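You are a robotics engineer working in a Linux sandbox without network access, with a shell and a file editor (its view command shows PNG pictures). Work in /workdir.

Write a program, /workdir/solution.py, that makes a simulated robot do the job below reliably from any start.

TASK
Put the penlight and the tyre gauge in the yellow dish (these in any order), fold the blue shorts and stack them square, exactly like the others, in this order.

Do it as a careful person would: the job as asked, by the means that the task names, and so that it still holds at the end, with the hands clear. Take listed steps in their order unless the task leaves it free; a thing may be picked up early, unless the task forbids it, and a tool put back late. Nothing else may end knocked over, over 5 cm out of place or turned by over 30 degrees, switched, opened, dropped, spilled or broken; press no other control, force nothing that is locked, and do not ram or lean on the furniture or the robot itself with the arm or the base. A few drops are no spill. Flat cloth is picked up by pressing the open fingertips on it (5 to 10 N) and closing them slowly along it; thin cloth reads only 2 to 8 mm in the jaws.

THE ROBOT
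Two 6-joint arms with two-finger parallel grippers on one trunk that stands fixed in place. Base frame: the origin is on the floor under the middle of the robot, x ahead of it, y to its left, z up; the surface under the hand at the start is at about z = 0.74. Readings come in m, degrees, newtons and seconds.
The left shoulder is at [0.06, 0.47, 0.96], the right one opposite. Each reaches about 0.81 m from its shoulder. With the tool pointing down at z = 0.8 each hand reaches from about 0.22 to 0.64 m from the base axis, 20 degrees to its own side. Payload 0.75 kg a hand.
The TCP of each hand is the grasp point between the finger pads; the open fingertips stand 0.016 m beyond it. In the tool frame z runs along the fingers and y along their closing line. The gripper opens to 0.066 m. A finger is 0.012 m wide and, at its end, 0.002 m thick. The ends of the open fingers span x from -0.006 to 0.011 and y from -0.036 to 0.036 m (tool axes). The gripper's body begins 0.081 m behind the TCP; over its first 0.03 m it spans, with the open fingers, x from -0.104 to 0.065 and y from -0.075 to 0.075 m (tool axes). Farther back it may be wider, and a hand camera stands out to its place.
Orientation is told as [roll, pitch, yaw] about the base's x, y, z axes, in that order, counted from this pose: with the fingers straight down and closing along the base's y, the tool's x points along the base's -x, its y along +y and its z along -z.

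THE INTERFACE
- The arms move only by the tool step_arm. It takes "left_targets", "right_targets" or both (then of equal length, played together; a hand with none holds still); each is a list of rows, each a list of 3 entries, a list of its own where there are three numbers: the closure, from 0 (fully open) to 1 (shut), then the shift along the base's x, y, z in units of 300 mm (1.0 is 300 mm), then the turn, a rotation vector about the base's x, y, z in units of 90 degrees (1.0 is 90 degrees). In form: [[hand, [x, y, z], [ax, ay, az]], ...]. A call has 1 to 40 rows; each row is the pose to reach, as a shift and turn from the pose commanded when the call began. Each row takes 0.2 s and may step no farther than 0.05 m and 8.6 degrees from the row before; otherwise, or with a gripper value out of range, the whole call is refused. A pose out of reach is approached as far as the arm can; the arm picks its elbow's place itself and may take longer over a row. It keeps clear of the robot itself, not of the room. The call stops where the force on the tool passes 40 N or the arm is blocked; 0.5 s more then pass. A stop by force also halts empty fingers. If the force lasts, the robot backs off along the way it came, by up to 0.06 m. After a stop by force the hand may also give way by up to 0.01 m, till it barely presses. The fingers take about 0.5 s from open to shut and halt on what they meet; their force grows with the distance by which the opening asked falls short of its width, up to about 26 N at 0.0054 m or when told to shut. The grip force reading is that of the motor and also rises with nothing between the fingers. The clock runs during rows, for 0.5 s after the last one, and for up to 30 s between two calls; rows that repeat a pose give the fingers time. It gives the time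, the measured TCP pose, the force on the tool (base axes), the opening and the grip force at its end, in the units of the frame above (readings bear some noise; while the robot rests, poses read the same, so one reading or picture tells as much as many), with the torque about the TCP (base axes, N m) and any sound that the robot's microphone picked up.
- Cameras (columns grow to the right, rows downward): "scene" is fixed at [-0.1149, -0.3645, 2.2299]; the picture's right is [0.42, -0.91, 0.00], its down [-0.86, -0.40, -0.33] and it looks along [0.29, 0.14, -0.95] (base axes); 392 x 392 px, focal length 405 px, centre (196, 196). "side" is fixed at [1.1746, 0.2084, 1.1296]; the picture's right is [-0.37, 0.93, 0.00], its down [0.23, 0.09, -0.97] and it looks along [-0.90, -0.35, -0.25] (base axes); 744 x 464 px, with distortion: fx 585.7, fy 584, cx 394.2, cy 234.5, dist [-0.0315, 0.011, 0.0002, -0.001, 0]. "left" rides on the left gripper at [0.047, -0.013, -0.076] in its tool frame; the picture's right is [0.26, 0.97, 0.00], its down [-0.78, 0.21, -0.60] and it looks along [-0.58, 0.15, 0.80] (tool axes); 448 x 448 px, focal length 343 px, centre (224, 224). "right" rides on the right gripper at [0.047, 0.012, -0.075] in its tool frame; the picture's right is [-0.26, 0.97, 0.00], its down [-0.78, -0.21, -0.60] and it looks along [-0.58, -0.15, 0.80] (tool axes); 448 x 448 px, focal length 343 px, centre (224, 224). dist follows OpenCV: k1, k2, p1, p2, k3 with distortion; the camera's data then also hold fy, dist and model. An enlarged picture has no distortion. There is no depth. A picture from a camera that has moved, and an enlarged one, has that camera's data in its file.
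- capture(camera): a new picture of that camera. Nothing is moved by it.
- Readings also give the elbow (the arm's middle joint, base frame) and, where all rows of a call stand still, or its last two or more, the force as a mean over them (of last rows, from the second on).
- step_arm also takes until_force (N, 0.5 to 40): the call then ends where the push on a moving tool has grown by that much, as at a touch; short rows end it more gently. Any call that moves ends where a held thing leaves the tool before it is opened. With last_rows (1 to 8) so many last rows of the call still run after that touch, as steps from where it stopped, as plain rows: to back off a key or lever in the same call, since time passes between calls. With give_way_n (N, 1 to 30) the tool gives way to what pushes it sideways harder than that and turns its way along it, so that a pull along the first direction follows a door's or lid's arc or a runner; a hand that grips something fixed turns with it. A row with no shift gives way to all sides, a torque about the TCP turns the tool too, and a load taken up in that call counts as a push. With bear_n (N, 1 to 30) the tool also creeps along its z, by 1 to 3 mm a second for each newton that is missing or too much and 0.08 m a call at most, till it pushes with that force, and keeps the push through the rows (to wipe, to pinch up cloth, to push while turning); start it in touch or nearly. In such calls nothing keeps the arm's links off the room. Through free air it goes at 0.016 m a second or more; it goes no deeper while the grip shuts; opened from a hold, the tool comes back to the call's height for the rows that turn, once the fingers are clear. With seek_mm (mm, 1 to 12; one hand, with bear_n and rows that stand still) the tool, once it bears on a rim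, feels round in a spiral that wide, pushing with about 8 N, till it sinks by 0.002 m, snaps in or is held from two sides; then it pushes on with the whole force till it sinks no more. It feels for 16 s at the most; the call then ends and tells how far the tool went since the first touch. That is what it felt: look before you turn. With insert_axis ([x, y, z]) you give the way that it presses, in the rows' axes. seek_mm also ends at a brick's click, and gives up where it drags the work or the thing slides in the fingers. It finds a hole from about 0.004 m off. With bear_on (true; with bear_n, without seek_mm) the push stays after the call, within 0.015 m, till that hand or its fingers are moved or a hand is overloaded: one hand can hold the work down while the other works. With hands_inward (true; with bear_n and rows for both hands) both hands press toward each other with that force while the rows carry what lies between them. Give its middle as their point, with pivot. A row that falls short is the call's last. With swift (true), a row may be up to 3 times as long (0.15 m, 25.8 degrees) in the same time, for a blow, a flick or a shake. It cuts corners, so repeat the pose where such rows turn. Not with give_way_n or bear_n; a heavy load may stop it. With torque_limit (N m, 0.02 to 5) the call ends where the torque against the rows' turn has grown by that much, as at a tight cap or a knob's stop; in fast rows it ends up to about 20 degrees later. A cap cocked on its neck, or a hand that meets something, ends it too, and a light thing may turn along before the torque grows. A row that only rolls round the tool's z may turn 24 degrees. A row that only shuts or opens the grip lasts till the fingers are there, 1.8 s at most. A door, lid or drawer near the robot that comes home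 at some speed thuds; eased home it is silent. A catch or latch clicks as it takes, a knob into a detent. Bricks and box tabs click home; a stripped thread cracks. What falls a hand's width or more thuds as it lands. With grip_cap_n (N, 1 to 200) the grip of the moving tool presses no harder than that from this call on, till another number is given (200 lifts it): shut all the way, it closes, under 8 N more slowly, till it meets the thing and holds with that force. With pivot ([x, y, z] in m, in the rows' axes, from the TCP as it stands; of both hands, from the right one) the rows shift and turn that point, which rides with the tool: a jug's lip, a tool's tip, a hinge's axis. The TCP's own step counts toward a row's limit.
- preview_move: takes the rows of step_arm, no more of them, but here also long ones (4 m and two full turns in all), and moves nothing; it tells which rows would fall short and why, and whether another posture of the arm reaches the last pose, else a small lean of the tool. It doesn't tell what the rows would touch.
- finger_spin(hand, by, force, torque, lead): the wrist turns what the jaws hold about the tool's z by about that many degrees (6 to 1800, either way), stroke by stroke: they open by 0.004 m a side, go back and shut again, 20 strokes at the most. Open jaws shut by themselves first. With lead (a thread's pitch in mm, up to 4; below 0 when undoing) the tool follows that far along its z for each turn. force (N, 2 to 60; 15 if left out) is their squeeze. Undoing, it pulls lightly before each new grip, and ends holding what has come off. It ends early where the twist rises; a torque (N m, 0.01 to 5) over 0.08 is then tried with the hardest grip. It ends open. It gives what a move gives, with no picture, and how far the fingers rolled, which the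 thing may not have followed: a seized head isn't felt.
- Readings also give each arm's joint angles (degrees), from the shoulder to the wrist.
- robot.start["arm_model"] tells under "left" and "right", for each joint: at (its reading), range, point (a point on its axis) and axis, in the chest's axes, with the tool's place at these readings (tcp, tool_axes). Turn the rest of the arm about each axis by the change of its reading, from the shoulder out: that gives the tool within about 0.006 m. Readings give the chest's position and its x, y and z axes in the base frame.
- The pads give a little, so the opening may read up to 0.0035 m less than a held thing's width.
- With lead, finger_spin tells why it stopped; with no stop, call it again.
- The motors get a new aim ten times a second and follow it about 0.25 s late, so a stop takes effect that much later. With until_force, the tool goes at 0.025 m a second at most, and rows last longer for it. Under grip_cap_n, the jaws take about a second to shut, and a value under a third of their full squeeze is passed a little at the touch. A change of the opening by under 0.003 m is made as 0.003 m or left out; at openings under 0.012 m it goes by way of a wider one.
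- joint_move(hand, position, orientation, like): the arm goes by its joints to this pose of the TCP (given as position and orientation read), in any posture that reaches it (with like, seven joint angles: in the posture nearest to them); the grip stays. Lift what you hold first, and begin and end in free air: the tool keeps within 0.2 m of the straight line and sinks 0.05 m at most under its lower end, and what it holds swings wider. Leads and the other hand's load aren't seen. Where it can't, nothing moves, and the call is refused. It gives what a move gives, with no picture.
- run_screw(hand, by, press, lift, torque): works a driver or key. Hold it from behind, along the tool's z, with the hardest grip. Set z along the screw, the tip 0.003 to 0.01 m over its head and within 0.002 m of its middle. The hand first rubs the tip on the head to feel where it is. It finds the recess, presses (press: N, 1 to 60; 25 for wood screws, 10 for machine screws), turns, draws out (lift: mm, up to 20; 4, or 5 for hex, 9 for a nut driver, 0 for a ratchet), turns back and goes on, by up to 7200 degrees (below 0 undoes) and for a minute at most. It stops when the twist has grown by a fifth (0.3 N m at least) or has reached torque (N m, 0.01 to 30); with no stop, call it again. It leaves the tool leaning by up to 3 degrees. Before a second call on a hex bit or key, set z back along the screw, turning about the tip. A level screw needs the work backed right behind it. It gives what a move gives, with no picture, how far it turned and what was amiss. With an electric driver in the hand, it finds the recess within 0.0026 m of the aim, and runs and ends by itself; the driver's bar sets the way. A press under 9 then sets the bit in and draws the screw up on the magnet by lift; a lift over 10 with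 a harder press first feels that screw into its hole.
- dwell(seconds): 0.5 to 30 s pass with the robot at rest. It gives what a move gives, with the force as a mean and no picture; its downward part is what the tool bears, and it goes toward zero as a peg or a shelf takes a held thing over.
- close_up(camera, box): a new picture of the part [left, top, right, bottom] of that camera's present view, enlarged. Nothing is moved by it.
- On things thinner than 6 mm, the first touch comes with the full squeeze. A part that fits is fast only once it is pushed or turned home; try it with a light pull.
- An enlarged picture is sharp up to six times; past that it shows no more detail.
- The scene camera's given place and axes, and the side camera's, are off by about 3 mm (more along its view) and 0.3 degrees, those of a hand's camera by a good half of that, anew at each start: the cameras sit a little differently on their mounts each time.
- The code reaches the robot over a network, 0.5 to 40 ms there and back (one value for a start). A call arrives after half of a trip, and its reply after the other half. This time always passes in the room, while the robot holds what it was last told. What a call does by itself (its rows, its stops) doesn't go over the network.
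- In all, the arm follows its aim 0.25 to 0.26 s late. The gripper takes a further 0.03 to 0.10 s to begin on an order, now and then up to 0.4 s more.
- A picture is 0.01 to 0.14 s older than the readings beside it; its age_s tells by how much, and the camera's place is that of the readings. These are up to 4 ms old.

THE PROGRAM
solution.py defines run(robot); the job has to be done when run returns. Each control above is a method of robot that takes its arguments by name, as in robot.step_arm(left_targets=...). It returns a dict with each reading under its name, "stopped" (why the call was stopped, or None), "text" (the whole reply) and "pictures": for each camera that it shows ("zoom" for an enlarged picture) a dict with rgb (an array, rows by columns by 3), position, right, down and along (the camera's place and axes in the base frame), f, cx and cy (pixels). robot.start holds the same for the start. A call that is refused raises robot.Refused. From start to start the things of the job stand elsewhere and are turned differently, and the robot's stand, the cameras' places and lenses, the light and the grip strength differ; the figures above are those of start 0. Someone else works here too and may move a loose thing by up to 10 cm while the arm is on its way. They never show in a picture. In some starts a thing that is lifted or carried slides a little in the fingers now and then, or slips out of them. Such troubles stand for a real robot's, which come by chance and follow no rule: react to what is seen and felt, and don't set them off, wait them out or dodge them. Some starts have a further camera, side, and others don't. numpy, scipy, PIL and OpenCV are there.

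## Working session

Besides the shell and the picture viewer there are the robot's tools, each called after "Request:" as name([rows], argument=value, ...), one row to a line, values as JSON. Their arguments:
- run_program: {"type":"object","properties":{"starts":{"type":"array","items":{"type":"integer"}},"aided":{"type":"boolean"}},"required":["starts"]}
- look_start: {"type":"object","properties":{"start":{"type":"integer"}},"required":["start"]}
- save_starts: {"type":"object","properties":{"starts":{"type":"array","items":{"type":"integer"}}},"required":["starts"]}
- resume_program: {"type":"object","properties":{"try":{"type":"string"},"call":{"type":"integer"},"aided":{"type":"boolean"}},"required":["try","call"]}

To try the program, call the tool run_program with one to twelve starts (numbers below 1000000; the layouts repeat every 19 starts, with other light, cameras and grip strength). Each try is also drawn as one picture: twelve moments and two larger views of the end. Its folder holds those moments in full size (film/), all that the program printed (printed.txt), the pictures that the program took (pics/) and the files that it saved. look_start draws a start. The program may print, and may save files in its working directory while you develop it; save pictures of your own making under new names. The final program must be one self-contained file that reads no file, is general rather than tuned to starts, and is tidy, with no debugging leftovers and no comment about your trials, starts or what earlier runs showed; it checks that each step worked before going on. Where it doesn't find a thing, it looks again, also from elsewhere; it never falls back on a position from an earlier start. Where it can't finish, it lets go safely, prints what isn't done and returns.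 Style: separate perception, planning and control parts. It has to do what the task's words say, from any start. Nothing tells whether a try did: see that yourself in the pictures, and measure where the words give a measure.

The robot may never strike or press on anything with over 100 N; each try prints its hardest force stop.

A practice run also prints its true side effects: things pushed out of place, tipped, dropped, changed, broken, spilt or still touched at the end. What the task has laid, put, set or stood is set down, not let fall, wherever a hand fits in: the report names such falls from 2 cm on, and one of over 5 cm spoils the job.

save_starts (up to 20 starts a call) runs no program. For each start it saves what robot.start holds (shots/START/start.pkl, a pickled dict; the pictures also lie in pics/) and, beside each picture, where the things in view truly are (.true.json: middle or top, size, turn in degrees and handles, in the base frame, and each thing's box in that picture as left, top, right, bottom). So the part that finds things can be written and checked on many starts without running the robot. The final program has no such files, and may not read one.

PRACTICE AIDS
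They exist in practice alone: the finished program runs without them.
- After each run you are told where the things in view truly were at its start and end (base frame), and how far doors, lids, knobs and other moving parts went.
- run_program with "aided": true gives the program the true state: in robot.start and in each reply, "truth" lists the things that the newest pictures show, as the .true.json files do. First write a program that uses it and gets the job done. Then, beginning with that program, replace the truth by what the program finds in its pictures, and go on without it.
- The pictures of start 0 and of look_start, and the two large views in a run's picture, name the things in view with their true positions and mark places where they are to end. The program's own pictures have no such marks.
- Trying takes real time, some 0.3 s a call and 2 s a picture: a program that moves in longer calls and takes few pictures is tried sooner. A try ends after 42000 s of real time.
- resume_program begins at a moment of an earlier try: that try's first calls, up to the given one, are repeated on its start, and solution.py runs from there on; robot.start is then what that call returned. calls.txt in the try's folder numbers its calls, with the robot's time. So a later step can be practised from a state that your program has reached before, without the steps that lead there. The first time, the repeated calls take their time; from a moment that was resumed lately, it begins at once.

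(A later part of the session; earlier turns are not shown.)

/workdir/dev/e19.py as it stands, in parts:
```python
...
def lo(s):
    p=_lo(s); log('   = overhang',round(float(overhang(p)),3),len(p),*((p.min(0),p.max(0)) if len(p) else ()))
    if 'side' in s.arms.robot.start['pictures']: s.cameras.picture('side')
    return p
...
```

Request:
run_program(starts=[234,242,245,239,238,243,230,236,241,228,232,246], aided=true)

```text
start 234: the program ran to its end; ended at 1189 s after 707 calls; force stops 0; side effects: work shorts is still touched; picture: runs/037_start234/film.png
truly, at the start (base frame, m): penlight middle [0.247, 0.429, 0.751], turned -25.0 degrees; yellow dish inside top [0.27, -0.52, 0.744], turned -90.0 degrees; tyre gauge middle [0.256, 0.14, 0.749], turned 108.0 degrees; blue shorts middle [0.465, 0.263, 0.777], its own corners (two of the hem, then the upper outer ends) [[0.455, 0.218, 0.745], [0.585, 0.229, 0.745], [0.582, 0.334, 0.75], [0.433, 0.356, 0.746]], the middle of its top edge [0.54, 0.285, 0.745], 18% lying open; grey laundry tray middle [0.486, 0.27, 0.762], turned 1.0 degrees
truly, at the end (base frame, m): penlight middle [0.247, -0.516, 0.755], turned -100.0 degrees; yellow dish inside top [0.27, -0.52, 0.744], turned -90.0 degrees; tyre gauge middle [0.28, -0.509, 0.753], turned 94.0 degrees; blue shorts middle [0.381, 0.256, 0.966], its own corners (two of the hem, then the upper outer ends) [[0.293, 0.232, 0.964], [0.388, 0.149, 0.742], [0.371, 0.336, 0.805], [0.391, 0.343, 1.124]], the middle of its top edge [0.327, 0.304, 0.981], 14% lying open
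ERR KeyError('dev cap')

start 242: the program ran to its end; ended at 787 s after 510 calls; force stops 1, the hardest at 73 N; side effects: work shorts pile was pushed out of place; picture: runs/037_start242/film.png
truly, at the start (base frame, m): penlight middle [0.311, 0.447, 0.751], turned -97.0 degrees; yellow dish inside top [0.32, -0.57, 0.744], turned -90.0 degrees; tyre gauge middle [0.282, 0.133, 0.749], turned 89.0 degrees; blue shorts middle [0.481, 0.196, 0.777], its own corners (two of the hem, then the upper outer ends) [[0.486, 0.149, 0.745], [0.606, 0.201, 0.745], [0.57, 0.299, 0.75], [0.422, 0.274, 0.746]], the middle of its top edge [0.546, 0.24, 0.745], 18% lying open; grey laundry tray middle [0.498, 0.209, 0.762], turned 19.0 degrees
truly, at the end (base frame, m): penlight middle [0.302, -0.581, 0.755], turned -86.0 degrees; yellow dish inside top [0.32, -0.57, 0.744], turned -90.0 degrees; tyre gauge middle [0.336, -0.565, 0.753], turned 93.0 degrees; blue shorts middle [0.397, -0.142, 0.782], its own corners (two of the hem, then the upper outer ends) [[0.416, -0.29, 0.773], [0.501, -0.282, 0.783], [0.553, -0.167, 0.781], [0.557, -0.157, 0.803]], the middle of its top edge [0.531, 0.011, 0.783], 31% lying open; yellow dish middle [0.32, -0.57, 0.752], turned -90.0 degrees
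ERR KeyError('side')

start 245: the program ran to its end; ended at 1039 s after 643 calls; force stops 0; side effects: work shorts pile was pushed out of place; picture: runs/037_start245/film.png
truly, at the start (base frame, m): penlight middle [0.333, 0.387, 0.751], turned -26.0 degrees; yellow dish inside top [0.32, -0.57, 0.744], turned -90.0 degrees; tyre gauge middle [0.339, 0.176, 0.749], turned -144.0 degrees; blue shorts middle [0.539, 0.219, 0.777], its own corners (two of the hem, then the upper outer ends) [[0.53, 0.173, 0.745], [0.66, 0.187, 0.745], [0.655, 0.291, 0.75], [0.506, 0.311, 0.746]], the middle of its top edge [0.614, 0.242, 0.745], 18% lying open; grey laundry tray middle [0.56, 0.226, 0.762], turned 2.0 degrees
truly, at the end (base frame, m): penlight middle [0.305, -0.584, 0.755], turned -88.0 degrees; yellow dish inside top [0.321, -0.57, 0.744], turned -90.0 degrees; tyre gauge middle [0.337, -0.568, 0.753], turned 92.0 degrees; blue shorts middle [0.404, -0.118, 0.783], its own corners (two of the hem, then the upper outer ends) [[0.525, -0.221, 0.785], [0.483, -0.264, 0.783], [0.572, -0.138, 0.785], [0.553, -0.11, 0.782]], the middle of its top edge [0.529, 0.029, 0.786], 32% lying open; yellow dish middle [0.321, -0.57, 0.752], turned -90.0 degrees
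ERR KeyError('side')

start 239: the program ran to its end; ended at 1177 s after 714 calls; force stops 4, the hardest at 44 N; side effects: work shorts is still touched; picture: runs/037_start239/film.png
truly, at the start (base frame, m): penlight middle [0.296, 0.329, 0.751], turned 124.0 degrees; yellow dish inside top [0.27, -0.57, 0.744], turned -90.0 degrees; tyre gauge middle [0.268, 0.089, 0.749], turned -159.0 degrees; blue shorts middle [0.495, 0.303, 0.777], its own corners (two of the hem, then the upper outer ends) [[0.477, 0.26, 0.745], [0.607, 0.248, 0.745], [0.622, 0.352, 0.75], [0.48, 0.4, 0.746]], the middle of its top edge [0.573, 0.311, 0.745], 18% lying open; grey laundry tray middle [0.516, 0.306, 0.762], turned -9.0 degrees
truly, at the end (base frame, m): penlight middle [0.258, -0.55, 0.755], turned 85.0 degrees; yellow dish inside top [0.275, -0.57, 0.744], turned -89.0 degrees; tyre gauge middle [0.292, -0.557, 0.753], turned 98.0 degrees; blue shorts middle [0.384, -0.172, 0.868], its own corners (two of the hem, then the upper outer ends) [[0.373, -0.289, 1.193], [0.456, -0.018, 0.741], [0.338, 0.011, 0.751], [0.436, -0.108, 0.802]], the middle of its top edge [0.256, -0.11, 0.756], 23% lying open
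ERR KeyError('dev cap')

start 238: the program ran to its end; ended at 711 s after 451 calls; force stops 1, the hardest at 44 N; side effects: work shorts pile was pushed out of place; picture: runs/037_start238/film.png
truly, at the start (base frame, m): penlight middle [0.364, 0.427, 0.751], turned 51.0 degrees; yellow dish inside top [0.37, -0.52, 0.744], turned -90.0 degrees; tyre gauge middle [0.414, 0.131, 0.749], turned 51.0 degrees; blue shorts middle [0.558, 0.367, 0.777], its own corners (two of the hem, then the upper outer ends) [[0.541, 0.324, 0.745], [0.672, 0.316, 0.745], [0.684, 0.42, 0.75], [0.54, 0.464, 0.746]], the middle of its top edge [0.635, 0.378, 0.745], 18% lying open; grey laundry tray middle [0.579, 0.371, 0.762], turned -7.0 degrees
truly, at the end (base frame, m): penlight middle [0.352, -0.521, 0.755], turned 89.0 degrees; yellow dish inside top [0.37, -0.52, 0.744], turned -90.0 degrees; tyre gauge middle [0.385, -0.519, 0.753], turned 92.0 degrees; blue shorts middle [0.405, -0.143, 0.783], its own corners (two of the hem, then the upper outer ends) [[0.496, -0.301, 0.762], [0.475, -0.3, 0.781], [0.553, -0.143, 0.78], [0.545, -0.168, 0.804]], the middle of its top edge [0.515, 0.015, 0.789], 30% lying open; yellow dish middle [0.37, -0.52, 0.752], turned -90.0 degrees
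ERR KeyError('side')

start 243: the program ran to its end; ended at 748 s after 467 calls; force stops 0; side effects: work shorts pile was pushed out of place; picture: runs/037_start243/film.png
truly, at the start (base frame, m): penlight middle [0.379, 0.395, 0.751], turned -77.0 degrees; yellow dish inside top [0.37, -0.42, 0.744], turned -90.0 degrees; tyre gauge middle [0.548, 0.2, 0.749], turned -18.0 degrees; blue shorts middle [0.594, 0.459, 0.777], its own corners (two of the hem, then the upper outer ends) [[0.583, 0.414, 0.745], [0.714, 0.424, 0.745], [0.711, 0.529, 0.75], [0.563, 0.553, 0.746]], the middle of its top edge [0.669, 0.481, 0.745], 18% lying open; grey laundry tray middle [0.614, 0.466, 0.762], turned 1.0 degrees
truly, at the end (base frame, m): penlight middle [0.353, -0.424, 0.755], turned -95.0 degrees; yellow dish inside top [0.372, -0.42, 0.744], turned -90.0 degrees; tyre gauge middle [0.386, -0.418, 0.753], turned -99.0 degrees; blue shorts middle [0.413, -0.139, 0.784], its own corners (two of the hem, then the upper outer ends) [[0.514, -0.284, 0.78], [0.487, -0.295, 0.795], [0.566, -0.145, 0.784], [0.544, -0.173, 0.808]], the middle of its top edge [0.533, 0.0, 0.793], 29% lying open
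ERR KeyError('side')

start 230: the program ran to its end; ended at 1186 s after 682 calls; force stops 1, the hardest at 40 N; side effects: work shorts is still touched; picture: runs/037_start230/film.png
truly, at the start (base frame, m): penlight middle [0.461, 0.478, 0.751], turned 80.0 degrees; yellow dish inside top [0.42, -0.37, 0.744], turned -90.0 degrees; tyre gauge middle [0.398, 0.481, 0.749], turned -108.0 degrees; blue shorts middle [0.644, 0.416, 0.777], its own corners (two of the hem, then the upper outer ends) [[0.632, 0.371, 0.745], [0.762, 0.376, 0.745], [0.764, 0.48, 0.75], [0.617, 0.51, 0.746]], the middle of its top edge [0.72, 0.434, 0.745], 18% lying open
truly, at the end (base frame, m): penlight middle [0.4, -0.354, 0.755], turned 84.0 degrees; yellow dish inside top [0.42, -0.37, 0.744], turned -90.0 degrees; tyre gauge middle [0.433, -0.366, 0.753], turned -93.0 degrees; blue shorts middle [0.444, 0.268, 0.914], its own corners (two of the hem, then the upper outer ends) [[0.422, 0.102, 0.741], [0.442, 0.382, 0.776], [0.477, 0.306, 1.225], [0.515, 0.338, 0.87]], the middle of its top edge [0.499, 0.316, 1.052], 19% lying open
ERR KeyError('dev cap')

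start 236: the program ran to its end; ended at 1155 s after 713 calls; force stops 1, the hardest at 40 N; side effects: work shorts pile was pushed out of place; work shorts is still touched; picture: runs/037_start236/film.png
truly, at the start (base frame, m): penlight middle [0.439, 0.425, 0.751], turned 111.0 degrees; yellow dish inside top [0.42, -0.37, 0.744], turned -90.0 degrees; tyre gauge middle [0.399, 0.305, 0.749], turned 105.0 degrees; blue shorts middle [0.621, 0.473, 0.777], its own corners (two of the hem, then the upper outer ends) [[0.609, 0.428, 0.745], [0.74, 0.432, 0.745], [0.742, 0.537, 0.75], [0.594, 0.567, 0.746]], the middle of its top edge [0.697, 0.49, 0.745], 18% lying open; grey laundry tray middle [0.642, 0.478, 0.762], turned -2.0 degrees
truly, at the end (base frame, m): penlight middle [0.395, -0.353, 0.755], turned 85.0 degrees; yellow dish inside top [0.418, -0.37, 0.744], turned -90.0 degrees; tyre gauge middle [0.43, -0.356, 0.753], turned 85.0 degrees; blue shorts middle [0.458, 0.238, 0.752], its own corners (two of the hem, then the upper outer ends) [[0.493, 0.087, 0.745], [0.553, 0.129, 0.743], [0.612, 0.225, 0.75], [0.582, 0.207, 0.781]], the middle of its top edge [0.579, 0.38, 0.767], 28% lying open; grey laundry tray middle [0.645, 0.537, 0.762], turned -3.0 degrees
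ERR KeyError('dev cap')

start 241: the program ran to its end; ended at 1181 s after 714 calls; force stops 0; side effects: work shorts pile was pushed out of place; picture: runs/037_start241/film.png
truly, at the start (base frame, m): penlight middle [0.425, 0.517, 0.751], turned -106.0 degrees; yellow dish inside top [0.42, -0.37, 0.744], turned -90.0 degrees; tyre gauge middle [0.37, 0.393, 0.749], turned 66.0 degrees; blue shorts middle [0.624, 0.47, 0.777], its own corners (two of the hem, then the upper outer ends) [[0.609, 0.426, 0.745], [0.74, 0.422, 0.745], [0.748, 0.526, 0.75], [0.603, 0.566, 0.746]], the middle of its top edge [0.701, 0.483, 0.745], 18% lying open; yellow dish middle [0.42, -0.37, 0.752], turned -90.0 degrees
truly, at the end (base frame, m): penlight middle [0.402, -0.387, 0.755], turned -87.0 degrees; yellow dish inside top [0.42, -0.37, 0.744], turned -90.0 degrees; tyre gauge middle [0.435, -0.37, 0.753], turned 91.0 degrees; blue shorts middle [0.452, 0.065, 0.754], its own corners (two of the hem, then the upper outer ends) [[0.331, 0.266, 0.744], [0.508, -0.241, 0.759], [0.532, -0.027, 0.745], [0.568, 0.171, 0.757]], the middle of its top edge [0.539, 0.108, 0.748], 36% lying open
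ERR KeyError('dev cap')

start 228: the program ran to its end; ended at 496 s after 313 calls; force stops 0; side effects: work shorts pile was pushed out of place; picture: runs/037_start228/film.png
truly, at the start (base frame, m): penlight middle [0.282, 0.1, 0.751], turned -90.0 degrees; yellow dish inside top [0.32, -0.67, 0.744], turned -90.0 degrees; tyre gauge middle [0.343, 0.278, 0.749], turned -22.0 degrees; blue shorts middle [0.521, 0.103, 0.777], its own corners (two of the hem, then the upper outer ends) [[0.509, 0.058, 0.745], [0.639, 0.064, 0.745], [0.64, 0.168, 0.75], [0.493, 0.197, 0.746]], the middle of its top edge [0.597, 0.122, 0.745], 18% lying open; grey laundry tray middle [0.542, 0.109, 0.762], turned -1.0 degrees
truly, at the end (base frame, m): penlight middle [0.303, -0.685, 0.755], turned -91.0 degrees; yellow dish inside top [0.32, -0.67, 0.744], turned -90.0 degrees; tyre gauge middle [0.339, -0.678, 0.753], turned -88.0 degrees; blue shorts middle [0.409, -0.133, 0.784], its own corners (two of the hem, then the upper outer ends) [[0.537, -0.226, 0.785], [0.504, -0.278, 0.774], [0.548, -0.15, 0.808], [0.543, -0.154, 0.782]], the middle of its top edge [0.529, -0.011, 0.788], 30% lying open; yellow dish middle [0.32, -0.67, 0.752], turned -90.0 degrees
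ERR KeyError('side')

start 232: the program ran to its end; ended at 1132 s after 608 calls; force stops 0; side effects: work shorts is still touched; picture: runs/037_start232/film.png
truly, at the start (base frame, m): penlight middle [0.353, 0.516, 0.751], turned 118.0 degrees; yellow dish inside top [0.37, -0.42, 0.744], turned -90.0 degrees; tyre gauge middle [0.527, 0.224, 0.749], turned -26.0 degrees; blue shorts middle [0.59, 0.456, 0.777], its own corners (two of the hem, then the upper outer ends) [[0.587, 0.41, 0.745], [0.714, 0.441, 0.745], [0.694, 0.544, 0.75], [0.544, 0.543, 0.746]], the middle of its top edge [0.661, 0.489, 0.745], 18% lying open; grey laundry tray middle [0.609, 0.466, 0.762], turned 10.0 degrees
truly, at the end (base frame, m): penlight middle [0.342, -0.396, 0.755], turned 92.0 degrees; yellow dish inside top [0.368, -0.42, 0.744], turned -90.0 degrees; tyre gauge middle [0.376, -0.409, 0.753], turned -87.0 degrees; blue shorts middle [0.4, 0.169, 0.882], its own corners (two of the hem, then the upper outer ends) [[0.453, -0.018, 0.741], [0.423, 0.287, 1.274], [0.351, 0.311, 0.793], [0.325, -0.005, 0.741]], the middle of its top edge [0.403, 0.161, 0.741], 21% lying open; yellow dish middle [0.368, -0.42, 0.752], turned -90.0 degrees
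ERR KeyError('dev cap')

start 246: the program ran to its end; ended at 508 s after 338 calls; force stops 1, the hardest at 51 N; side effects: work shorts pile was pushed out of place; picture: runs/037_start246/film.png
truly, at the start (base frame, m): penlight middle [0.245, 0.14, 0.751], turned 156.0 degrees; yellow dish inside top [0.27, -0.62, 0.744], turned -90.0 degrees; tyre gauge middle [0.244, 0.372, 0.749], turned 61.0 degrees; blue shorts middle [0.448, 0.265, 0.777], its own corners (two of the hem, then the upper outer ends) [[0.432, 0.221, 0.745], [0.563, 0.217, 0.745], [0.572, 0.321, 0.75], [0.427, 0.361, 0.746]], the middle of its top edge [0.525, 0.278, 0.745], 18% lying open; grey laundry tray middle [0.469, 0.269, 0.762], turned -6.0 degrees
truly, at the end (base frame, m): penlight middle [0.249, -0.604, 0.755], turned 80.0 degrees; yellow dish inside top [0.271, -0.62, 0.744], turned -90.0 degrees; tyre gauge middle [0.287, -0.605, 0.753], turned 95.0 degrees; blue shorts middle [0.406, -0.136, 0.783], its own corners (two of the hem, then the upper outer ends) [[0.508, -0.294, 0.781], [0.437, -0.317, 0.754], [0.553, -0.141, 0.803], [0.544, -0.155, 0.781]], the middle of its top edge [0.526, 0.016, 0.776], 31% lying open; yellow dish middle [0.271, -0.62, 0.752], turned -90.0 degrees
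ERR KeyError('side')
```

```bash
cd /workdir && sed -i "s/s.cameras.picture('side')/s.arms.robot.capture(camera='side')/" dev/base.py && cat dev/ov.sh && dev/ov.sh 037
```

```text
#!/bin/bash
for d in /workdir/runs/$1*; do echo "== ${d##*/}"; grep -E "^(STAGE|SETBACK|KeyError)|^#" $d/log.txt | awk '/^#/{if(match($0,/\[[0-9.]+ rt[0-9]+\]/)) {t=substr($0,RSTART+1,RLENGTH-2); sub(/.*rt/,"",t)}; next} {printf "%s(%s) ", ($1=="SETBACK"? "!!" $3 "_" $4 "_" $5 "_" $6 "_" $7:$2 $3), t}'; echo; done
== 037_start228
room(97) corner(206) tail(330) trail(629) trail(886) drawin(983) ends(1077) endedTrue(1301) hung(1301) lay(1301) flat(1423) line(2499) halved(2689) packed(3216) fetched(4062) stacked(4710) 'side'(4720) 
== 037_start230
room(100) corner(183) tail(339) trail(782) trail(977) drawin(1062) ends(1211) endedTrue(1405) hung(1405) lay(1405) !!shorts_do_not_lie_flat(1750) corner(1750) tail(1834) trail(2018) trail(2237) drawin(2324) ends(2434) endedTrue(2604) hung(2604) lay(2604) flat(2824) line(3229) halved(3397) !!shorts_are_not_halved_neatly(3400) corner(3400) retake(3400) retaken(3400) tail(3400) trail(3912) tail(4069) trail(4234) trail(4479) tail(4707) trail(5115) tail(5244) trail(5809) trail(6536) drawin(6871) ends(7212) endedTrue(7650) hung(7650) lay(7650) !!shorts_do_not_lie_flat(8181) corner(8181) tail(8274) trail(8956) trail(9503) drawin(9802) ends(10081) endedTrue(10279) hung(10279) lay(10279) !!shorts_do_not_lie_flat(10646) corner(10646) tail(10731) trail(10961) trail(11232) drawin(11325) ends(11416) endedTrue(11576) hung(11576) lay(11576) !!shorts_do_not_lie_flat(11945) corner(11945) tail(12024) 'devcap'(12524) 
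== 037_start232
room(102) corner(191) tail(300) trail(607) trail(839) tail(937) trail(1287) tail(1287) trail(1709) tail(1709) trail(2167) tail(2167) trail(2528) tail(2528) trail(2903) !!waistband_is_not_found_(2903) corner(2903) tail(2903) trail(3301) tail(3301) trail(3746) tail(3746) trail(4212) tail(4212) trail(4644) tail(4644) trail(5051) tail(5051) trail(5822) !!waistband_is_not_found_(5822) corner(5822) tail(5822) trail(6943) tail(6943) trail(7932) tail(7932) trail(8311) tail(8311) trail(8955) tail(8955) trail(9888) tail(9888) trail(10338) !!waistband_is_not_found_(10338) corner(10338) tail(10338) trail(10701) tail(10701) trail(11075) tail(11075) trail(11412) tail(11412) trail(11842) tail(11842) trail(12113) tail(12261) trail(12519) 'devcap'(12519) 
== 037_start234
room(119) corner(270) tail(386) trail(645) trail(888) drawin(980) ends(1074) endedTrue(1322) hung(1322) lay(1322) flat(1426) line(2454) halved(2624) !!shorts_are_not_halved_neatly(2627) corner(2627) retake(2627) retaken(2688) tail(2688) trail(3100) drawin(3291) ends(3423) endedFalse(3423) retake(3423) retaken(3482) tail(3482) trail(3731) trail(4031) tail(4204) trail(4509) tail(4652) trail(4767) drawin(4882) ends(5007) endedTrue(5206) hung(5206) lay(5206) flat(5441) line(8029) halved(8197) !!shorts_are_not_halved_neatly(8201) corner(8201) retake(8201) retaken(8339) tail(8339) trail(9017) drawin(9462) ends(9777) endedFalse(9777) retake(9777) retaken(9887) tail(9887) trail(10362) tail(10362) trail(10716) tail(10716) trail(11047) tail(11047) trail(11299) drawin(11418) ends(11531) endedFalse(11531) retake(11531) retaken(11583) tail(11583) trail(11891) drawin(12024) ends(12131) endedFalse(12131) !!waistband_is_not_found_(12131) corner(12131) retake(12131) retaken(12181) tail(12181) 'devcap'(12614) 
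== 037_start236
room(107) corner(204) tail(302) trail(597) trail(853) tail(949) trail(1268) tail(1393) trail(1519) trail(1760) drawin(1874) ends(1989) endedTrue(2171) hung(2171) lay(2171) flat(2427) line(3873) halved(4098) !!shorts_are_not_halved_neatly(4102) corner(4102) retake(4102) retaken(4151) tail(4151) trail(4448) trail(4696) tail(4911) trail(5164) tail(5436) trail(7147) drawin(7552) ends(7799) endedFalse(7799) retake(7799) retaken(7950) tail(7950) trail(8221) drawin(8352) ends(8655) endedFalse(8975) tail(9188) trail(9515) trail(10086) drawin(10226) ends(10343) endedTrue(10535) hung(10535) lay(10535) flat(10759) line(11246) halved(11390) packed(11818) 'devcap'(12638) 
== 037_start238
room(102) corner(250) tail(371) trail(672) trail(912) drawin(1020) ends(1113) endedTrue(1360) hung(1360) lay(1360) flat(1485) line(2131) halved(2334) packed(2824) !!shorts_are_not_folded_neatly(2920) corner(2920) retake(2920) retaken(3013) tail(3013) trail(3274) trail(3579) drawin(3707) ends(3858) endedTrue(4074) hung(4074) lay(4074) flat(4210) line(4872) halved(5061) packed(6182) fetched(6997) stacked(8096) 'side'(8107) 
== 037_start239
room(101) corner(252) tail(415) trail(767) tail(767) trail(930) tail(930) trail(1141) tail(1141) trail(1335) trail(1551) drawin(1649) ends(1781) endedTrue(2057) hung(2057) lay(2057) flat(2174) line(2639) halved(2808) packed(3686) !!shorts_are_not_folded_neatly(3784) corner(3784) retake(3784) retaken(3903) tail(3903) trail(4199) trail(4488) tail(4618) trail(4741) trail(4934) drawin(5042) ends(5165) endedFalse(5165) retake(5165) retaken(5558) tail(5558) trail(6068) trail(6749) tail(7291) trail(7749) trail(8129) drawin(8244) ends(8351) endedTrue(8846) hung(8846) lay(8846) flat(8956) line(10467) halved(10643) !!shorts_are_not_halved_neatly(10647) corner(10647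) retake(10647) retaken(10691) tail(10691) trail(10903) trail(11196) tail(11372) trail(11656) tail(11783) trail(12148) tail(12148) 'devcap'(12520) 
== 037_start241
room(103) corner(177) tail(417) trail(784) trail(1038) drawin(1257) ends(1408) endedFalse(1612) tail(1676) trail(1850) trail(2089) drawin(2218) ends(2340) endedTrue(2511) hung(2511) lay(2511) flat(2728) line(3305) halved(3503) !!shorts_are_not_halved_neatly(3507) corner(3507) retake(3507) retaken(3569) tail(3569) trail(4000) trail(4278) drawin(4419) ends(4555) endedTrue(4741) hung(4741) lay(4741) !!shorts_do_not_lie_flat(5117) corner(5117) tail(5211) trail(5632) trail(6624) drawin(6976) ends(7311) endedTrue(7705) hung(7705) lay(7705) flat(8105) line(9047) halved(9546) !!shorts_are_not_halved_neatly(9560) corner(9560) retake(9560) retaken(9642) tail(9642) trail(10191) drawin(10303) ends(10453) endedFalse(10453) retake(10453) retaken(10523) tail(10523) trail(10895) trail(11245) tail(11374) trail(11497) trail(11719) tail(11868) trail(12115) drawin(12278) ends(12529) endedFalse(12529) retake(12529) 'devcap'(12529) 
== 037_start242
room(137) corner(313) tail(402) trail(697) trail(890) drawin(992) ends(1079) endedTrue(1295) hung(1295) lay(1295) flat(1402) line(1970) halved(2147) packed(2606) !!shorts_are_not_folded_neatly(2707) corner(2707) retake(2707) retaken(2875) tail(2875) trail(3112) tail(3216) trail(3437) tail(3437) trail(3676) trail(3949) drawin(4104) ends(4252) endedTrue(4479) hung(4479) lay(4479) flat(4596) line(5143) halved(5469) packed(7402) fetched(8113) stacked(8933) 'side'(8943) 
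== 037_start243
room(105) corner(183) tail(289) trail(650) tail(650) trail(869) trail(1036) drawin(1121) ends(1301) endedTrue(1498) hung(1498) lay(1498) flat(1619) line(2214) halved(2409) packed(2909) !!shorts_are_not_folded_neatly(2996) corner(2996) retake(2996) retaken(3099) tail(3099) trail(3327) trail(3590) drawin(3720) ends(3873) endedTrue(4074) hung(4074) lay(4074) flat(4205) line(4942) halved(5141) packed(6346) fetched(7184) stacked(8191) 'side'(8197) 
== 037_start245
room(100) corner(238) tail(539) trail(842) trail(1028) drawin(1116) ends(1284) endedTrue(1453) hung(1453) lay(1453) flat(1563) line(2256) halved(2441) !!shorts_are_not_halved_neatly(2447) corner(2447) retake(2447) retaken(2571) tail(2571) trail(2801) trail(2991) drawin(3093) ends(3200) endedTrue(3391) hung(3391) lay(3391) flat(3508) line(4054) halved(4267) packed(4783) !!shorts_are_not_folded_neatly(4867) corner(4867) retake(4867) retaken(4968) tail(4968) down(5011) trail(5016) tail(5016) trail(5771) tail(6123) trail(6456) trail(7012) drawin(7353) ends(7644) endedTrue(8025) hung(8025) lay(8025) flat(8137) line(9057) halved(9469) packed(10331) fetched(10810) stacked(11289) 'side'(11297) 
== 037_start246
room(165) corner(323) tail(419) trail(710) trail(916) drawin(1008) ends(1100) endedTrue(1323) hung(1323) lay(1323) flat(1425) line(2404) halved(2569) packed(3119) fetched(3786) stacked(4442) 'side'(4451) 
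```

```bash
cd /workdir && cat dev/lg.sh; grep -n "STAGE" runs/037_start232/log.txt | sed -n 1,14p; awk '/STAGE tail/{n++} n==3' runs/037_start232/log.txt | cut -c1-200 | head -50
```

```text
#!/bin/bash
# lg.sh RUN_startS from to [width]
awk -v a=$2 -v b=$3 '/^#[0-9]+/{n=substr($1,2)+0} n>=a&&n<=b' /workdir/runs/$1/log.txt | sed -E 's/\[[0-9.]+ rt[0-9]+\] //; s/([ \[-])0\./\1./g; s/ +/ /g; s/([oF])0\./\1./g' | cut -c1-${4:-200} | head -120
128:STAGE room
151:STAGE corner
162:STAGE tail
180:STAGE trail
199:STAGE trail
207:STAGE tail
230:STAGE trail
231:STAGE tail
256:STAGE trail
257:STAGE tail
282:STAGE trail
283:STAGE tail
308:STAGE trail
309:STAGE tail
STAGE tail
#175 [234.3 rt1311] raise_clear<take_lowest_corner | r [ 0.391 -0.3    1.141] e[ 0 -1  8] F[-3 -1 -5] o0.0029 g33 y28 t2
#176 [237.2 rt1336] raise_clear<take_lowest_corner | r [ 0.505 -0.098  1.387] e[ 5  2 -3] F[-5 -3 -8] o0.0029 g33 y41 t84
#177 [239.3 rt1355] brush<draw_out_tail | r [0.393 0.02  1.474] e[4 6 4] F[ 1 -1 -1] o0.0029 g33 y57 t110
#178 [242.1 rt1379] brush<draw_out_tail | r [ 0.396 -0.293  1.29 ] e[7 7 0] F[3 2 0] o0.0029 g34 y28 t69
#179 close_up scene cloth [[0.334, -0.314, 1.116], [0.382, -0.275, 0.763], [0.449, -0.358, 0.783], [0.468, -0.398, 0.861]] neck [0.424, -0.229, 0.846] open 0.13 top 1.306
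   = farthest_tip ([0.436, -0.252], [0.861, -0.508], 0.500)
#180 [245.1 rt1406] brush<draw_out_tail | r [0.393 0.074 1.387] e[ 4  7 -3] F[-5 -6 -7] o0.0029 g33 y60 t99
#181 [248.0 rt1432] brush<draw_out_tail | r [ 0.396 -0.293  1.213] e[7 7 3] F[2 2 0] o0.0029 g33 y29 t69
#182 close_up scene cloth [[0.34, -0.303, 1.034], [0.392, -0.195, 0.742], [0.492, -0.297, 0.746], [0.472, -0.359, 0.775]] neck [0.411, -0.193, 0.775] open 0.13 top 1.229
   = farthest_tip ([0.39, -0.176], [-0.143, -0.99], 0.70924693)
#183 [251.0 rt1464] brush<draw_out_tail | r [0.395 0.071 1.306] e[ 6  4 -4] F[-4 -5 -7] o0.0028 g32 y59 t84
#184 [254.1 rt1499] brush<draw_out_tail | r [ 0.392 -0.297  1.134] e[3 3 4] F[ 3  2 -1] o0.0029 g33 y28 t64
#185 close_up scene cloth [[0.329, -0.263, 0.953], [0.367, -0.04, 0.742], [0.487, -0.107, 0.751], [0.486, -0.19, 0.756]] neck [0.351, -0.058, 0.771] open 0.16 top 1.15
   = farthest_tip ([0.361, -0.024], [0.123, -0.992], 0.72259295)
#186 [260.4 rt1566] hover<pinch_tip | l [ 0.367 -0.033  0.813] e[1 3 4] F[0 0 1] o0.0451 g0 y-123 t21
#187 capture left
   = tip_near ([0.362, -0.032], [0.087, -0.996], 0.7010804)
#188 [261.9 rt1583] press<pinch | l [ 0.366 -0.039  0.754] e[-1  5  4] F[-6 10  8] o0.0444 g0 y-123 t21
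#189 [262.7 rt1592] _bear<press | l [ 0.367 -0.04   0.754] e[0 3 8] F[-4  7 10] o0.044 g0 y-123 t21
#190 [264.4 rt1610] shut<pinch | l [ 0.371 -0.042  0.753] e[4 1 7] F[-1  3  6] o0.0 g11 y-123 t21
#191 [265.3 rt1619] pinch<pinch_or_leave | l [ 0.365 -0.035  0.754] e[ -6   7 -24] F[ 2 -3 -1] o0.0 g11 y-123 t20
#192 [266.6 rt1633] release<pinch_or_leave | l [ 0.365 -0.034  0.755] e[ -6   8 -23] F[ 2 -2 -1] o0.0449 g0 y-122 t20
#193 [267.5 rt1643] withdraw<release | l [ 0.379 -0.02   0.827] e[ -3   5 -27] F[ 2 -1 -1] o0.0449 g0 y-123 t20
#194 [273.6 rt1709] park<pinch_or_leave | l [0.111 0.729 0.999] e[ 1 -1 -1] F[1 2 0] o0.0449 g0 y44 t1
STAGE trail
```

```bash
cd /workdir && cat dev/t_seq.py dev/t_att.py dev/lib.py | head -120
```

```text
# t_seq.py size ncol RUN:from:to ... : all pictures between two calls
src=open('/workdir/dev/stages.py').read().split("if __name__")[0]; exec(src)
ims=[]; S=int(sys.argv[1])
for spec in sys.argv[3:]:
    r,lo,hi=spec.split(':')
    for d in runs(r):
        for q in pics_of(d):
            if not int(lo)<=q['n']<=int(hi): continue
            p=pic(q['file']); t=f"{d.split('start')[1]} {q['stage']} #{q['n']}"
            if q['cam'] in('zoom',):
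                c=zoom_view(p); half=0.5*p['rgb'].shape[0]/p['f']*np.linalg.norm(p['position']-at(c.centre,TABLE))*1.15
                v=TopView(p,c.centre,half,TABLE+0.005,half/200); im=show(v,txt=t,size=S)
                m=re.search(r'cloth (\[\[.*\]\]) neck (\[[^\]]*\])',q['line'])
                if m:
                    C=np.array(eval(m[1])); n=len(v.rgb); k=S/n
                    for c,name in zip(C,'ABCD'):
                        if c[2]>TABLE+0.08: continue
                        pp=tuple(int(round(k*(n-0.5-u))) for u in v.pixels(c)[::-1]); cv2.putText(im,name,(min(max(pp[0]-4,0),S-10),min(max(pp[1]+4,24),S-2)),0,0.45,(255,255,0),1)
                ims.append(im)
            else:
                i=cv2.resize(p['rgb'],(S,S),interpolation=cv2.INTER_AREA); i=np.clip(i*(245/max(np.percentile(i,98),120)),0,255).astype(np.uint8); cv2.putText(i,t,(2,12),0,0.42,(255,0,0),1); ims.append(i)
save(grid(ims,int(sys.argv[2])),'a')
# t_att.py RUNS : every folding attempt: flat, strip, pack, stack with numbers
src=open('/workdir/dev/stages.py').read().split("if __name__")[0]; exec(src)
ims=[]; S=int(sys.argv[2])
for d in runs(sys.argv[1]):
    L=open(d+'/log.txt').read().split('\n'); P=pics_of(d); row=None
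    rows=[]
    for q in P:
        if q['cam']!='zoom': continue
        if q['stage']=='flat' and 'inner_hem' in q['next']: rows.append([q,None,None])
        if q['stage']=='halved' and 'measure_strip' in q['next']: rows[-1][1]=q
        if q['stage']=='packed' and 'measure_pack' in q['next'] and rows[-1][2] is None: rows[-1][2]=q
    for r in rows:
        i0=L.index(r[0]['line']); seg=[]
        for l in L[i0+1:]:
            if l.startswith('STAGE corner') or l.startswith('STAGE halved'): break
            seg.append(l)
        m=re.search(r'cloth (\[\[.*\]\]) neck (\[[^\]]*\])',r[0]['line']); C=np.array(eval(m[1])); nk=np.array(eval(m[2]))
        pin=[re.search(r'l \[ *([-\d.]+) +([-\d.]+)',l).groups()+(re.search(r' o([\d.]+)',l)[1],) for l in seg if 'pinch<take_waist_middle' in l]
        hem=[re.search(r'r \[ *([-\d.]+) +([-\d.]+)',l).groups()+(re.search(r' o([\d.]+)',l)[1],) for l in seg if 'pinch<take_hems' in l]
        sp=[l.split()[-1] for l in seg if '= span 0.45' in l]
        print(d[-3:],r[0]['n'],'neck',nk[:2],'CDx',C[2:,0],'hems',r[0]['next'].split('corners')[1].strip(),'W',[(p[0],p[2]) for p in pin],'H',hem,'gaps',sum('close_gap<' in l and ' o0.0' in l for l in seg)//3,'span',sp,'|',r[1] and r[1]['next'][19:],'|',r[2] and r[2]['next'][38:])
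        if r[1] is None: continue
        for q,c,h in zip(r,[(0.5,0.085),(0.42,0.01),(0.39,0.19)],[0.32,0.29,0.22]):
            ims.append(show(TopView(pic(q['file']),c,h,TABLE+0.01,0.0015),size=S,txt=f"{d[-3:]} #{q['n']}") if q else np.zeros((S,S,3),np.uint8))
save(grid(ims,6),'a')
import sys,glob,os,json,re; sys.path.insert(0,'/workdir/dev')
from util import load,truth,grid,save,pic
for _f in ['a_geometry','a_plans']+sorted(os.path.basename(x)[:-3] for x in glob.glob('/workdir/src/b_*.py')): exec(open(f'/workdir/src/{_f}.py').read())
np.set_printoptions(precision=3,suppress=True,linewidth=200)
def show(v,mask=None,pts=(),lines=(),txt='',size=None):
    "top view drawn with +x up, +y left"
    im=np.clip(v.rgb*(240/max(np.percentile(v.rgb,98),100)),0,255).astype(np.uint8)*v.seen[...,None].astype(np.uint8)
    if mask is not None: im[mask^ndimage.binary_erosion(mask)]=(255,255,0)
    im=np.ascontiguousarray(im.transpose(1,0,2)[::-1,::-1]); n=len(im); k=(size or n)/n
    if size: im=cv2.resize(im,(size,size),interpolation=cv2.INTER_AREA if k<1 else cv2.INTER_LINEAR)
    px=lambda p:tuple(int(round(k*(n-0.5-c))) for c in v.pixels(p)[::-1])
    C=[(255,0,0),(0,255,0),(255,0,255),(0,255,255),(255,128,0),(255,255,255)]
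    for j,p in enumerate(pts):
        if p is not None:
            for q in np.atleast_2d(p): cv2.circle(im,px(q),3,C[j%6],1)
    for j,l in enumerate(lines): cv2.polylines(im,[np.array([px(p) for p in l])],True,C[j%6],1)
    cv2.putText(im,txt,(2,12),0,0.42,(255,0,0),1); return im
```

```bash
cd /workdir && grep -E "hover<pinch_tip|press<pinch|_bear|shut<pinch|pinch<pinch_or|withdraw<release|park<pinch_or|tip_near" runs/037_start232/log.txt | sed -E 's/\[[0-9.]+ rt[0-9]+\] //' | cut -c1-140 | head -64
```

```text
   = tip_near ([0.538, 0.65], [0.403, -0.915], 0.66746694)
#120 press<pinch | l [0.566 0.631 0.768] e[ 4 -5 12] F[-3 -3 13] o0.0445 g0 y11 t1
#121 shut<pinch | l [0.566 0.632 0.764] e[ 3 -4  8] F[ 3 -1 11] o0.0018 g33 y12 t2
#122 pinch<pinch_or_leave | l [0.555 0.629 0.766] e[-11  -3 -23] F[ 0  0 -2] o0.0017 g34 y12 t2
#131 hover<pinch_tip | r [ 0.487 -0.049  0.816] e[ 0 -4  7] F[-2 -3  0] o0.0451 g0 y-11 t20
   = tip_near ([0.492, -0.082], [-0.354, 0.935], 0.7214886)
#133 press<pinch | r [ 0.483 -0.055  0.761] e[-1 -2 10] F[1 1 2] o0.0451 g0 y-11 t21
#134 _bear<press | r [ 0.485 -0.053  0.759] e[ 1 -1 22] F[-4 -4 13] o0.0452 g0 y-11 t21
#135 shut<pinch | r [ 0.486 -0.051  0.759] e[ 3  2 22] F[ 0 -1 12] o0.0035 g33 y-11 t22
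#136 pinch<pinch_or_leave | r [ 0.479 -0.059  0.764] e[ -7  -8 -21] F[ 0  1 -1] o0.0034 g33 y-11 t19
#144 withdraw<release | r [ 0.687 -0.243  0.846] e[ -4  -3 -20] F[7 2 0] o0.0448 g0 y21 t38
#145 hover<pinch_tip | r [ 0.406 -0.002  0.821] e[ 1 -2 11] F[1 1 1] o0.0448 g0 y124 t13
   = tip_near None
#147 press<pinch | r [ 0.404 -0.001  0.764] e[ 0 -2 12] F[0 0 7] o0.0449 g1 y124 t13
#148 _bear<press | r [0.405 0.001 0.763] e[ 1 -1 18] F[-1 -2 10] o0.0449 g1 y124 t13
#149 shut<pinch | r [0.406 0.003 0.763] e[ 2  1 18] F[ 0 -2 11] o0.0034 g33 y123 t13
#150 pinch<pinch_or_leave | r [ 0.399 -0.006  0.768] e[ -7  -8 -20] F[ 0  0 -2] o0.0034 g33 y123 t13
#166 hover<pinch_tip | l [ 0.325 -0.051  0.81 ] e[-2  4  0] F[-2  4  1] o0.0449 g0 y-124 t16
   = tip_near ([0.314, -0.059], [0.367, -0.93], 0.6830732)
#168 press<pinch | l [ 0.325 -0.062  0.754] e[-1  4  4] F[-4  9  7] o0.0444 g0 y-124 t16
#169 _bear<press | l [ 0.326 -0.063  0.754] e[ 0  3 10] F[-7 13 13] o0.0437 g0 y-124 t17
#170 shut<pinch | l [ 0.331 -0.066  0.753] e[ 5 -1  8] F[1 2 6] o0.0 g5 y-124 t17
#171 pinch<pinch_or_leave | l [ 0.326 -0.059  0.758] e[ -6   7 -20] F[-1  2 -2] o0.0 g4 y-124 t16
#173 withdraw<release | l [ 0.335 -0.049  0.825] e[ -6   4 -31] F[ 0  1 -2] o0.0451 g0 y-124 t16
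#174 park<pinch_or_leave | l [0.113 0.73  0.999] e[ 3  0 -1] F[1 3 0] o0.0451 g0 y45 t1
#186 hover<pinch_tip | l [ 0.367 -0.033  0.813] e[1 3 4] F[0 0 1] o0.0451 g0 y-123 t21
   = tip_near ([0.362, -0.032], [0.087, -0.996], 0.7010804)
#188 press<pinch | l [ 0.366 -0.039  0.754] e[-1  5  4] F[-6 10  8] o0.0444 g0 y-123 t21
#189 _bear<press | l [ 0.367 -0.04   0.754] e[0 3 8] F[-4  7 10] o0.044 g0 y-123 t21
#190 shut<pinch | l [ 0.371 -0.042  0.753] e[4 1 7] F[-1  3  6] o0.0 g11 y-123 t21
#191 pinch<pinch_or_leave | l [ 0.365 -0.035  0.754] e[ -6   7 -24] F[ 2 -3 -1] o0.0 g11 y-123 t20
#193 withdraw<release | l [ 0.379 -0.02   0.827] e[ -3   5 -27] F[ 2 -1 -1] o0.0449 g0 y-123 t20
#194 park<pinch_or_leave | l [0.111 0.729 0.999] e[ 1 -1 -1] F[1 2 0] o0.0449 g0 y44 t1
#206 hover<pinch_tip | l [ 0.362 -0.033  0.812] e[2 3 3] F[ 0 -1  2] o0.0449 g0 y-130 t17
   = tip_near ([0.355, -0.032], [0.137, -0.991], 0.69987994)
#208 press<pinch | l [ 0.359 -0.04   0.754] e[0 3 3] F[-5  8  7] o0.0442 g0 y-130 t16
#209 _bear<press | l [ 0.36  -0.041  0.754] e[1 2 9] F[-4 10 13] o0.0438 g0 y-130 t17
#210 shut<pinch | l [ 0.363 -0.044  0.753] e[ 4 -1  8] F[0 2 7] o0.0001 g0 y-130 t17
#211 pinch<pinch_or_leave | l [ 0.358 -0.037  0.758] e[ -5   7 -20] F[-2  3 -1] o0.0 g0 y-130 t17
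#213 withdraw<release | l [ 0.372 -0.026  0.827] e[ -2   5 -29] F[ 0  0 -2] o0.0445 g0 y-130 t17
#214 park<pinch_or_leave | l [0.109 0.732 0.999] e[-1  2 -1] F[1 3 0] o0.0445 g0 y45 t1
#226 hover<pinch_tip | l [ 0.368 -0.029  0.811] e[-1  3  2] F[0 1 2] o0.0445 g0 y-126 t21
   = tip_near ([0.362, -0.032], [0.032, -0.999], 0.7034814)
#228 press<pinch | l [ 0.366 -0.037  0.754] e[-2  4  4] F[-5  9  7] o0.044 g0 y-126 t21
#229 _bear<press | l [ 0.368 -0.039  0.754] e[0 2 9] F[-7 13 13] o0.0433 g0 y-126 t21
#230 shut<pinch | l [ 0.372 -0.042  0.753] e[ 4 -1  8] F[-2  4  6] o0.0 g5 y-126 t21
#231 pinch<pinch_or_leave | l [ 0.367 -0.035  0.757] e[ -6   6 -20] F[-2  2 -1] o0.0 g5 y-126 t20
#233 withdraw<release | l [ 0.378 -0.022  0.825] e[ -6   3 -29] F[ 1 -1 -1] o0.0449 g0 y-126 t20
#234 park<pinch_or_leave | l [0.111 0.731 0.999] e[ 1  1 -1] F[0 3 0] o0.0449 g0 y45 t1
#246 hover<pinch_tip | l [ 0.356 -0.041  0.811] e[0 3 2] F[-2  1  0] o0.0449 g0 y-124 t21
   = tip_near ([0.348, -0.04], [0.248, -0.969], 0.7058823)
#248 press<pinch | l [ 0.356 -0.048  0.754] e[0 2 4] F[2 0 7] o0.0447 g0 y-125 t21
#249 _bear<press | l [ 0.356 -0.048  0.754] e[0 2 9] F[-4  8 10] o0.0442 g0 y-125 t21
#250 shut<pinch | l [ 0.36  -0.05   0.753] e[4 0 8] F[0 3 5] o0.0 g1 y-124 t21
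#251 pinch<pinch_or_leave | l [ 0.354 -0.043  0.757] e[ -5   6 -20] F[-2  2 -1] o0.0 g0 y-124 t20
#253 withdraw<release | l [ 0.365 -0.03   0.827] e[ -6   2 -27] F[ 0 -1 -2] o0.0447 g0 y-124 t20
#254 park<pinch_or_leave | l [0.112 0.731 1.002] e[2 1 2] F[1 2 1] o0.0447 g0 y45 t1
#266 hover<pinch_tip | l [ 0.358 -0.043  0.813] e[0 1 4] F[ 1 -1  1] o0.0447 g0 y-123 t20
   = tip_near ([0.35, -0.04], [0.206, -0.979], 0.7010804)
#268 press<pinch | l [ 0.358 -0.046  0.754] e[1 3 4] F[-2  5  6] o0.0441 g0 y-123 t20
#269 _bear<press | l [ 0.359 -0.046  0.754] e[ 1  3 11] F[-5 12 13] o0.0435 g0 y-123 t21
#270 shut<pinch | l [ 0.363 -0.049  0.753] e[5 0 9] F[1 2 8] o0.0 g7 y-123 t21
#271 pinch<pinch_or_leave | l [ 0.358 -0.042  0.758] e[ -5   7 -20] F[-2  2 -1] o0.0 g8 y-123 t20
#273 withdraw<release | l [ 0.369 -0.026  0.827] e[ -5   6 -28] F[ 1  0 -1] o0.0451 g0 y-123 t20
```

```bash
cd /workdir && ls runs/037_start232/ && sed -n 186,195p runs/037_start232/calls.txt | cut -c1-600
```

```text
calls.txt
film
film.png
log.txt
pics
printed.txt
solution.py
186 260.4 s step_arm
187 260.4 s capture
188 261.9 s step_arm
189 262.7 s step_arm
190 264.4 s step_arm
191 265.3 s step_arm
192 266.6 s step_arm
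193 267.5 s step_arm
194 273.6 s step_arm
195 276.0 s step_arm
```

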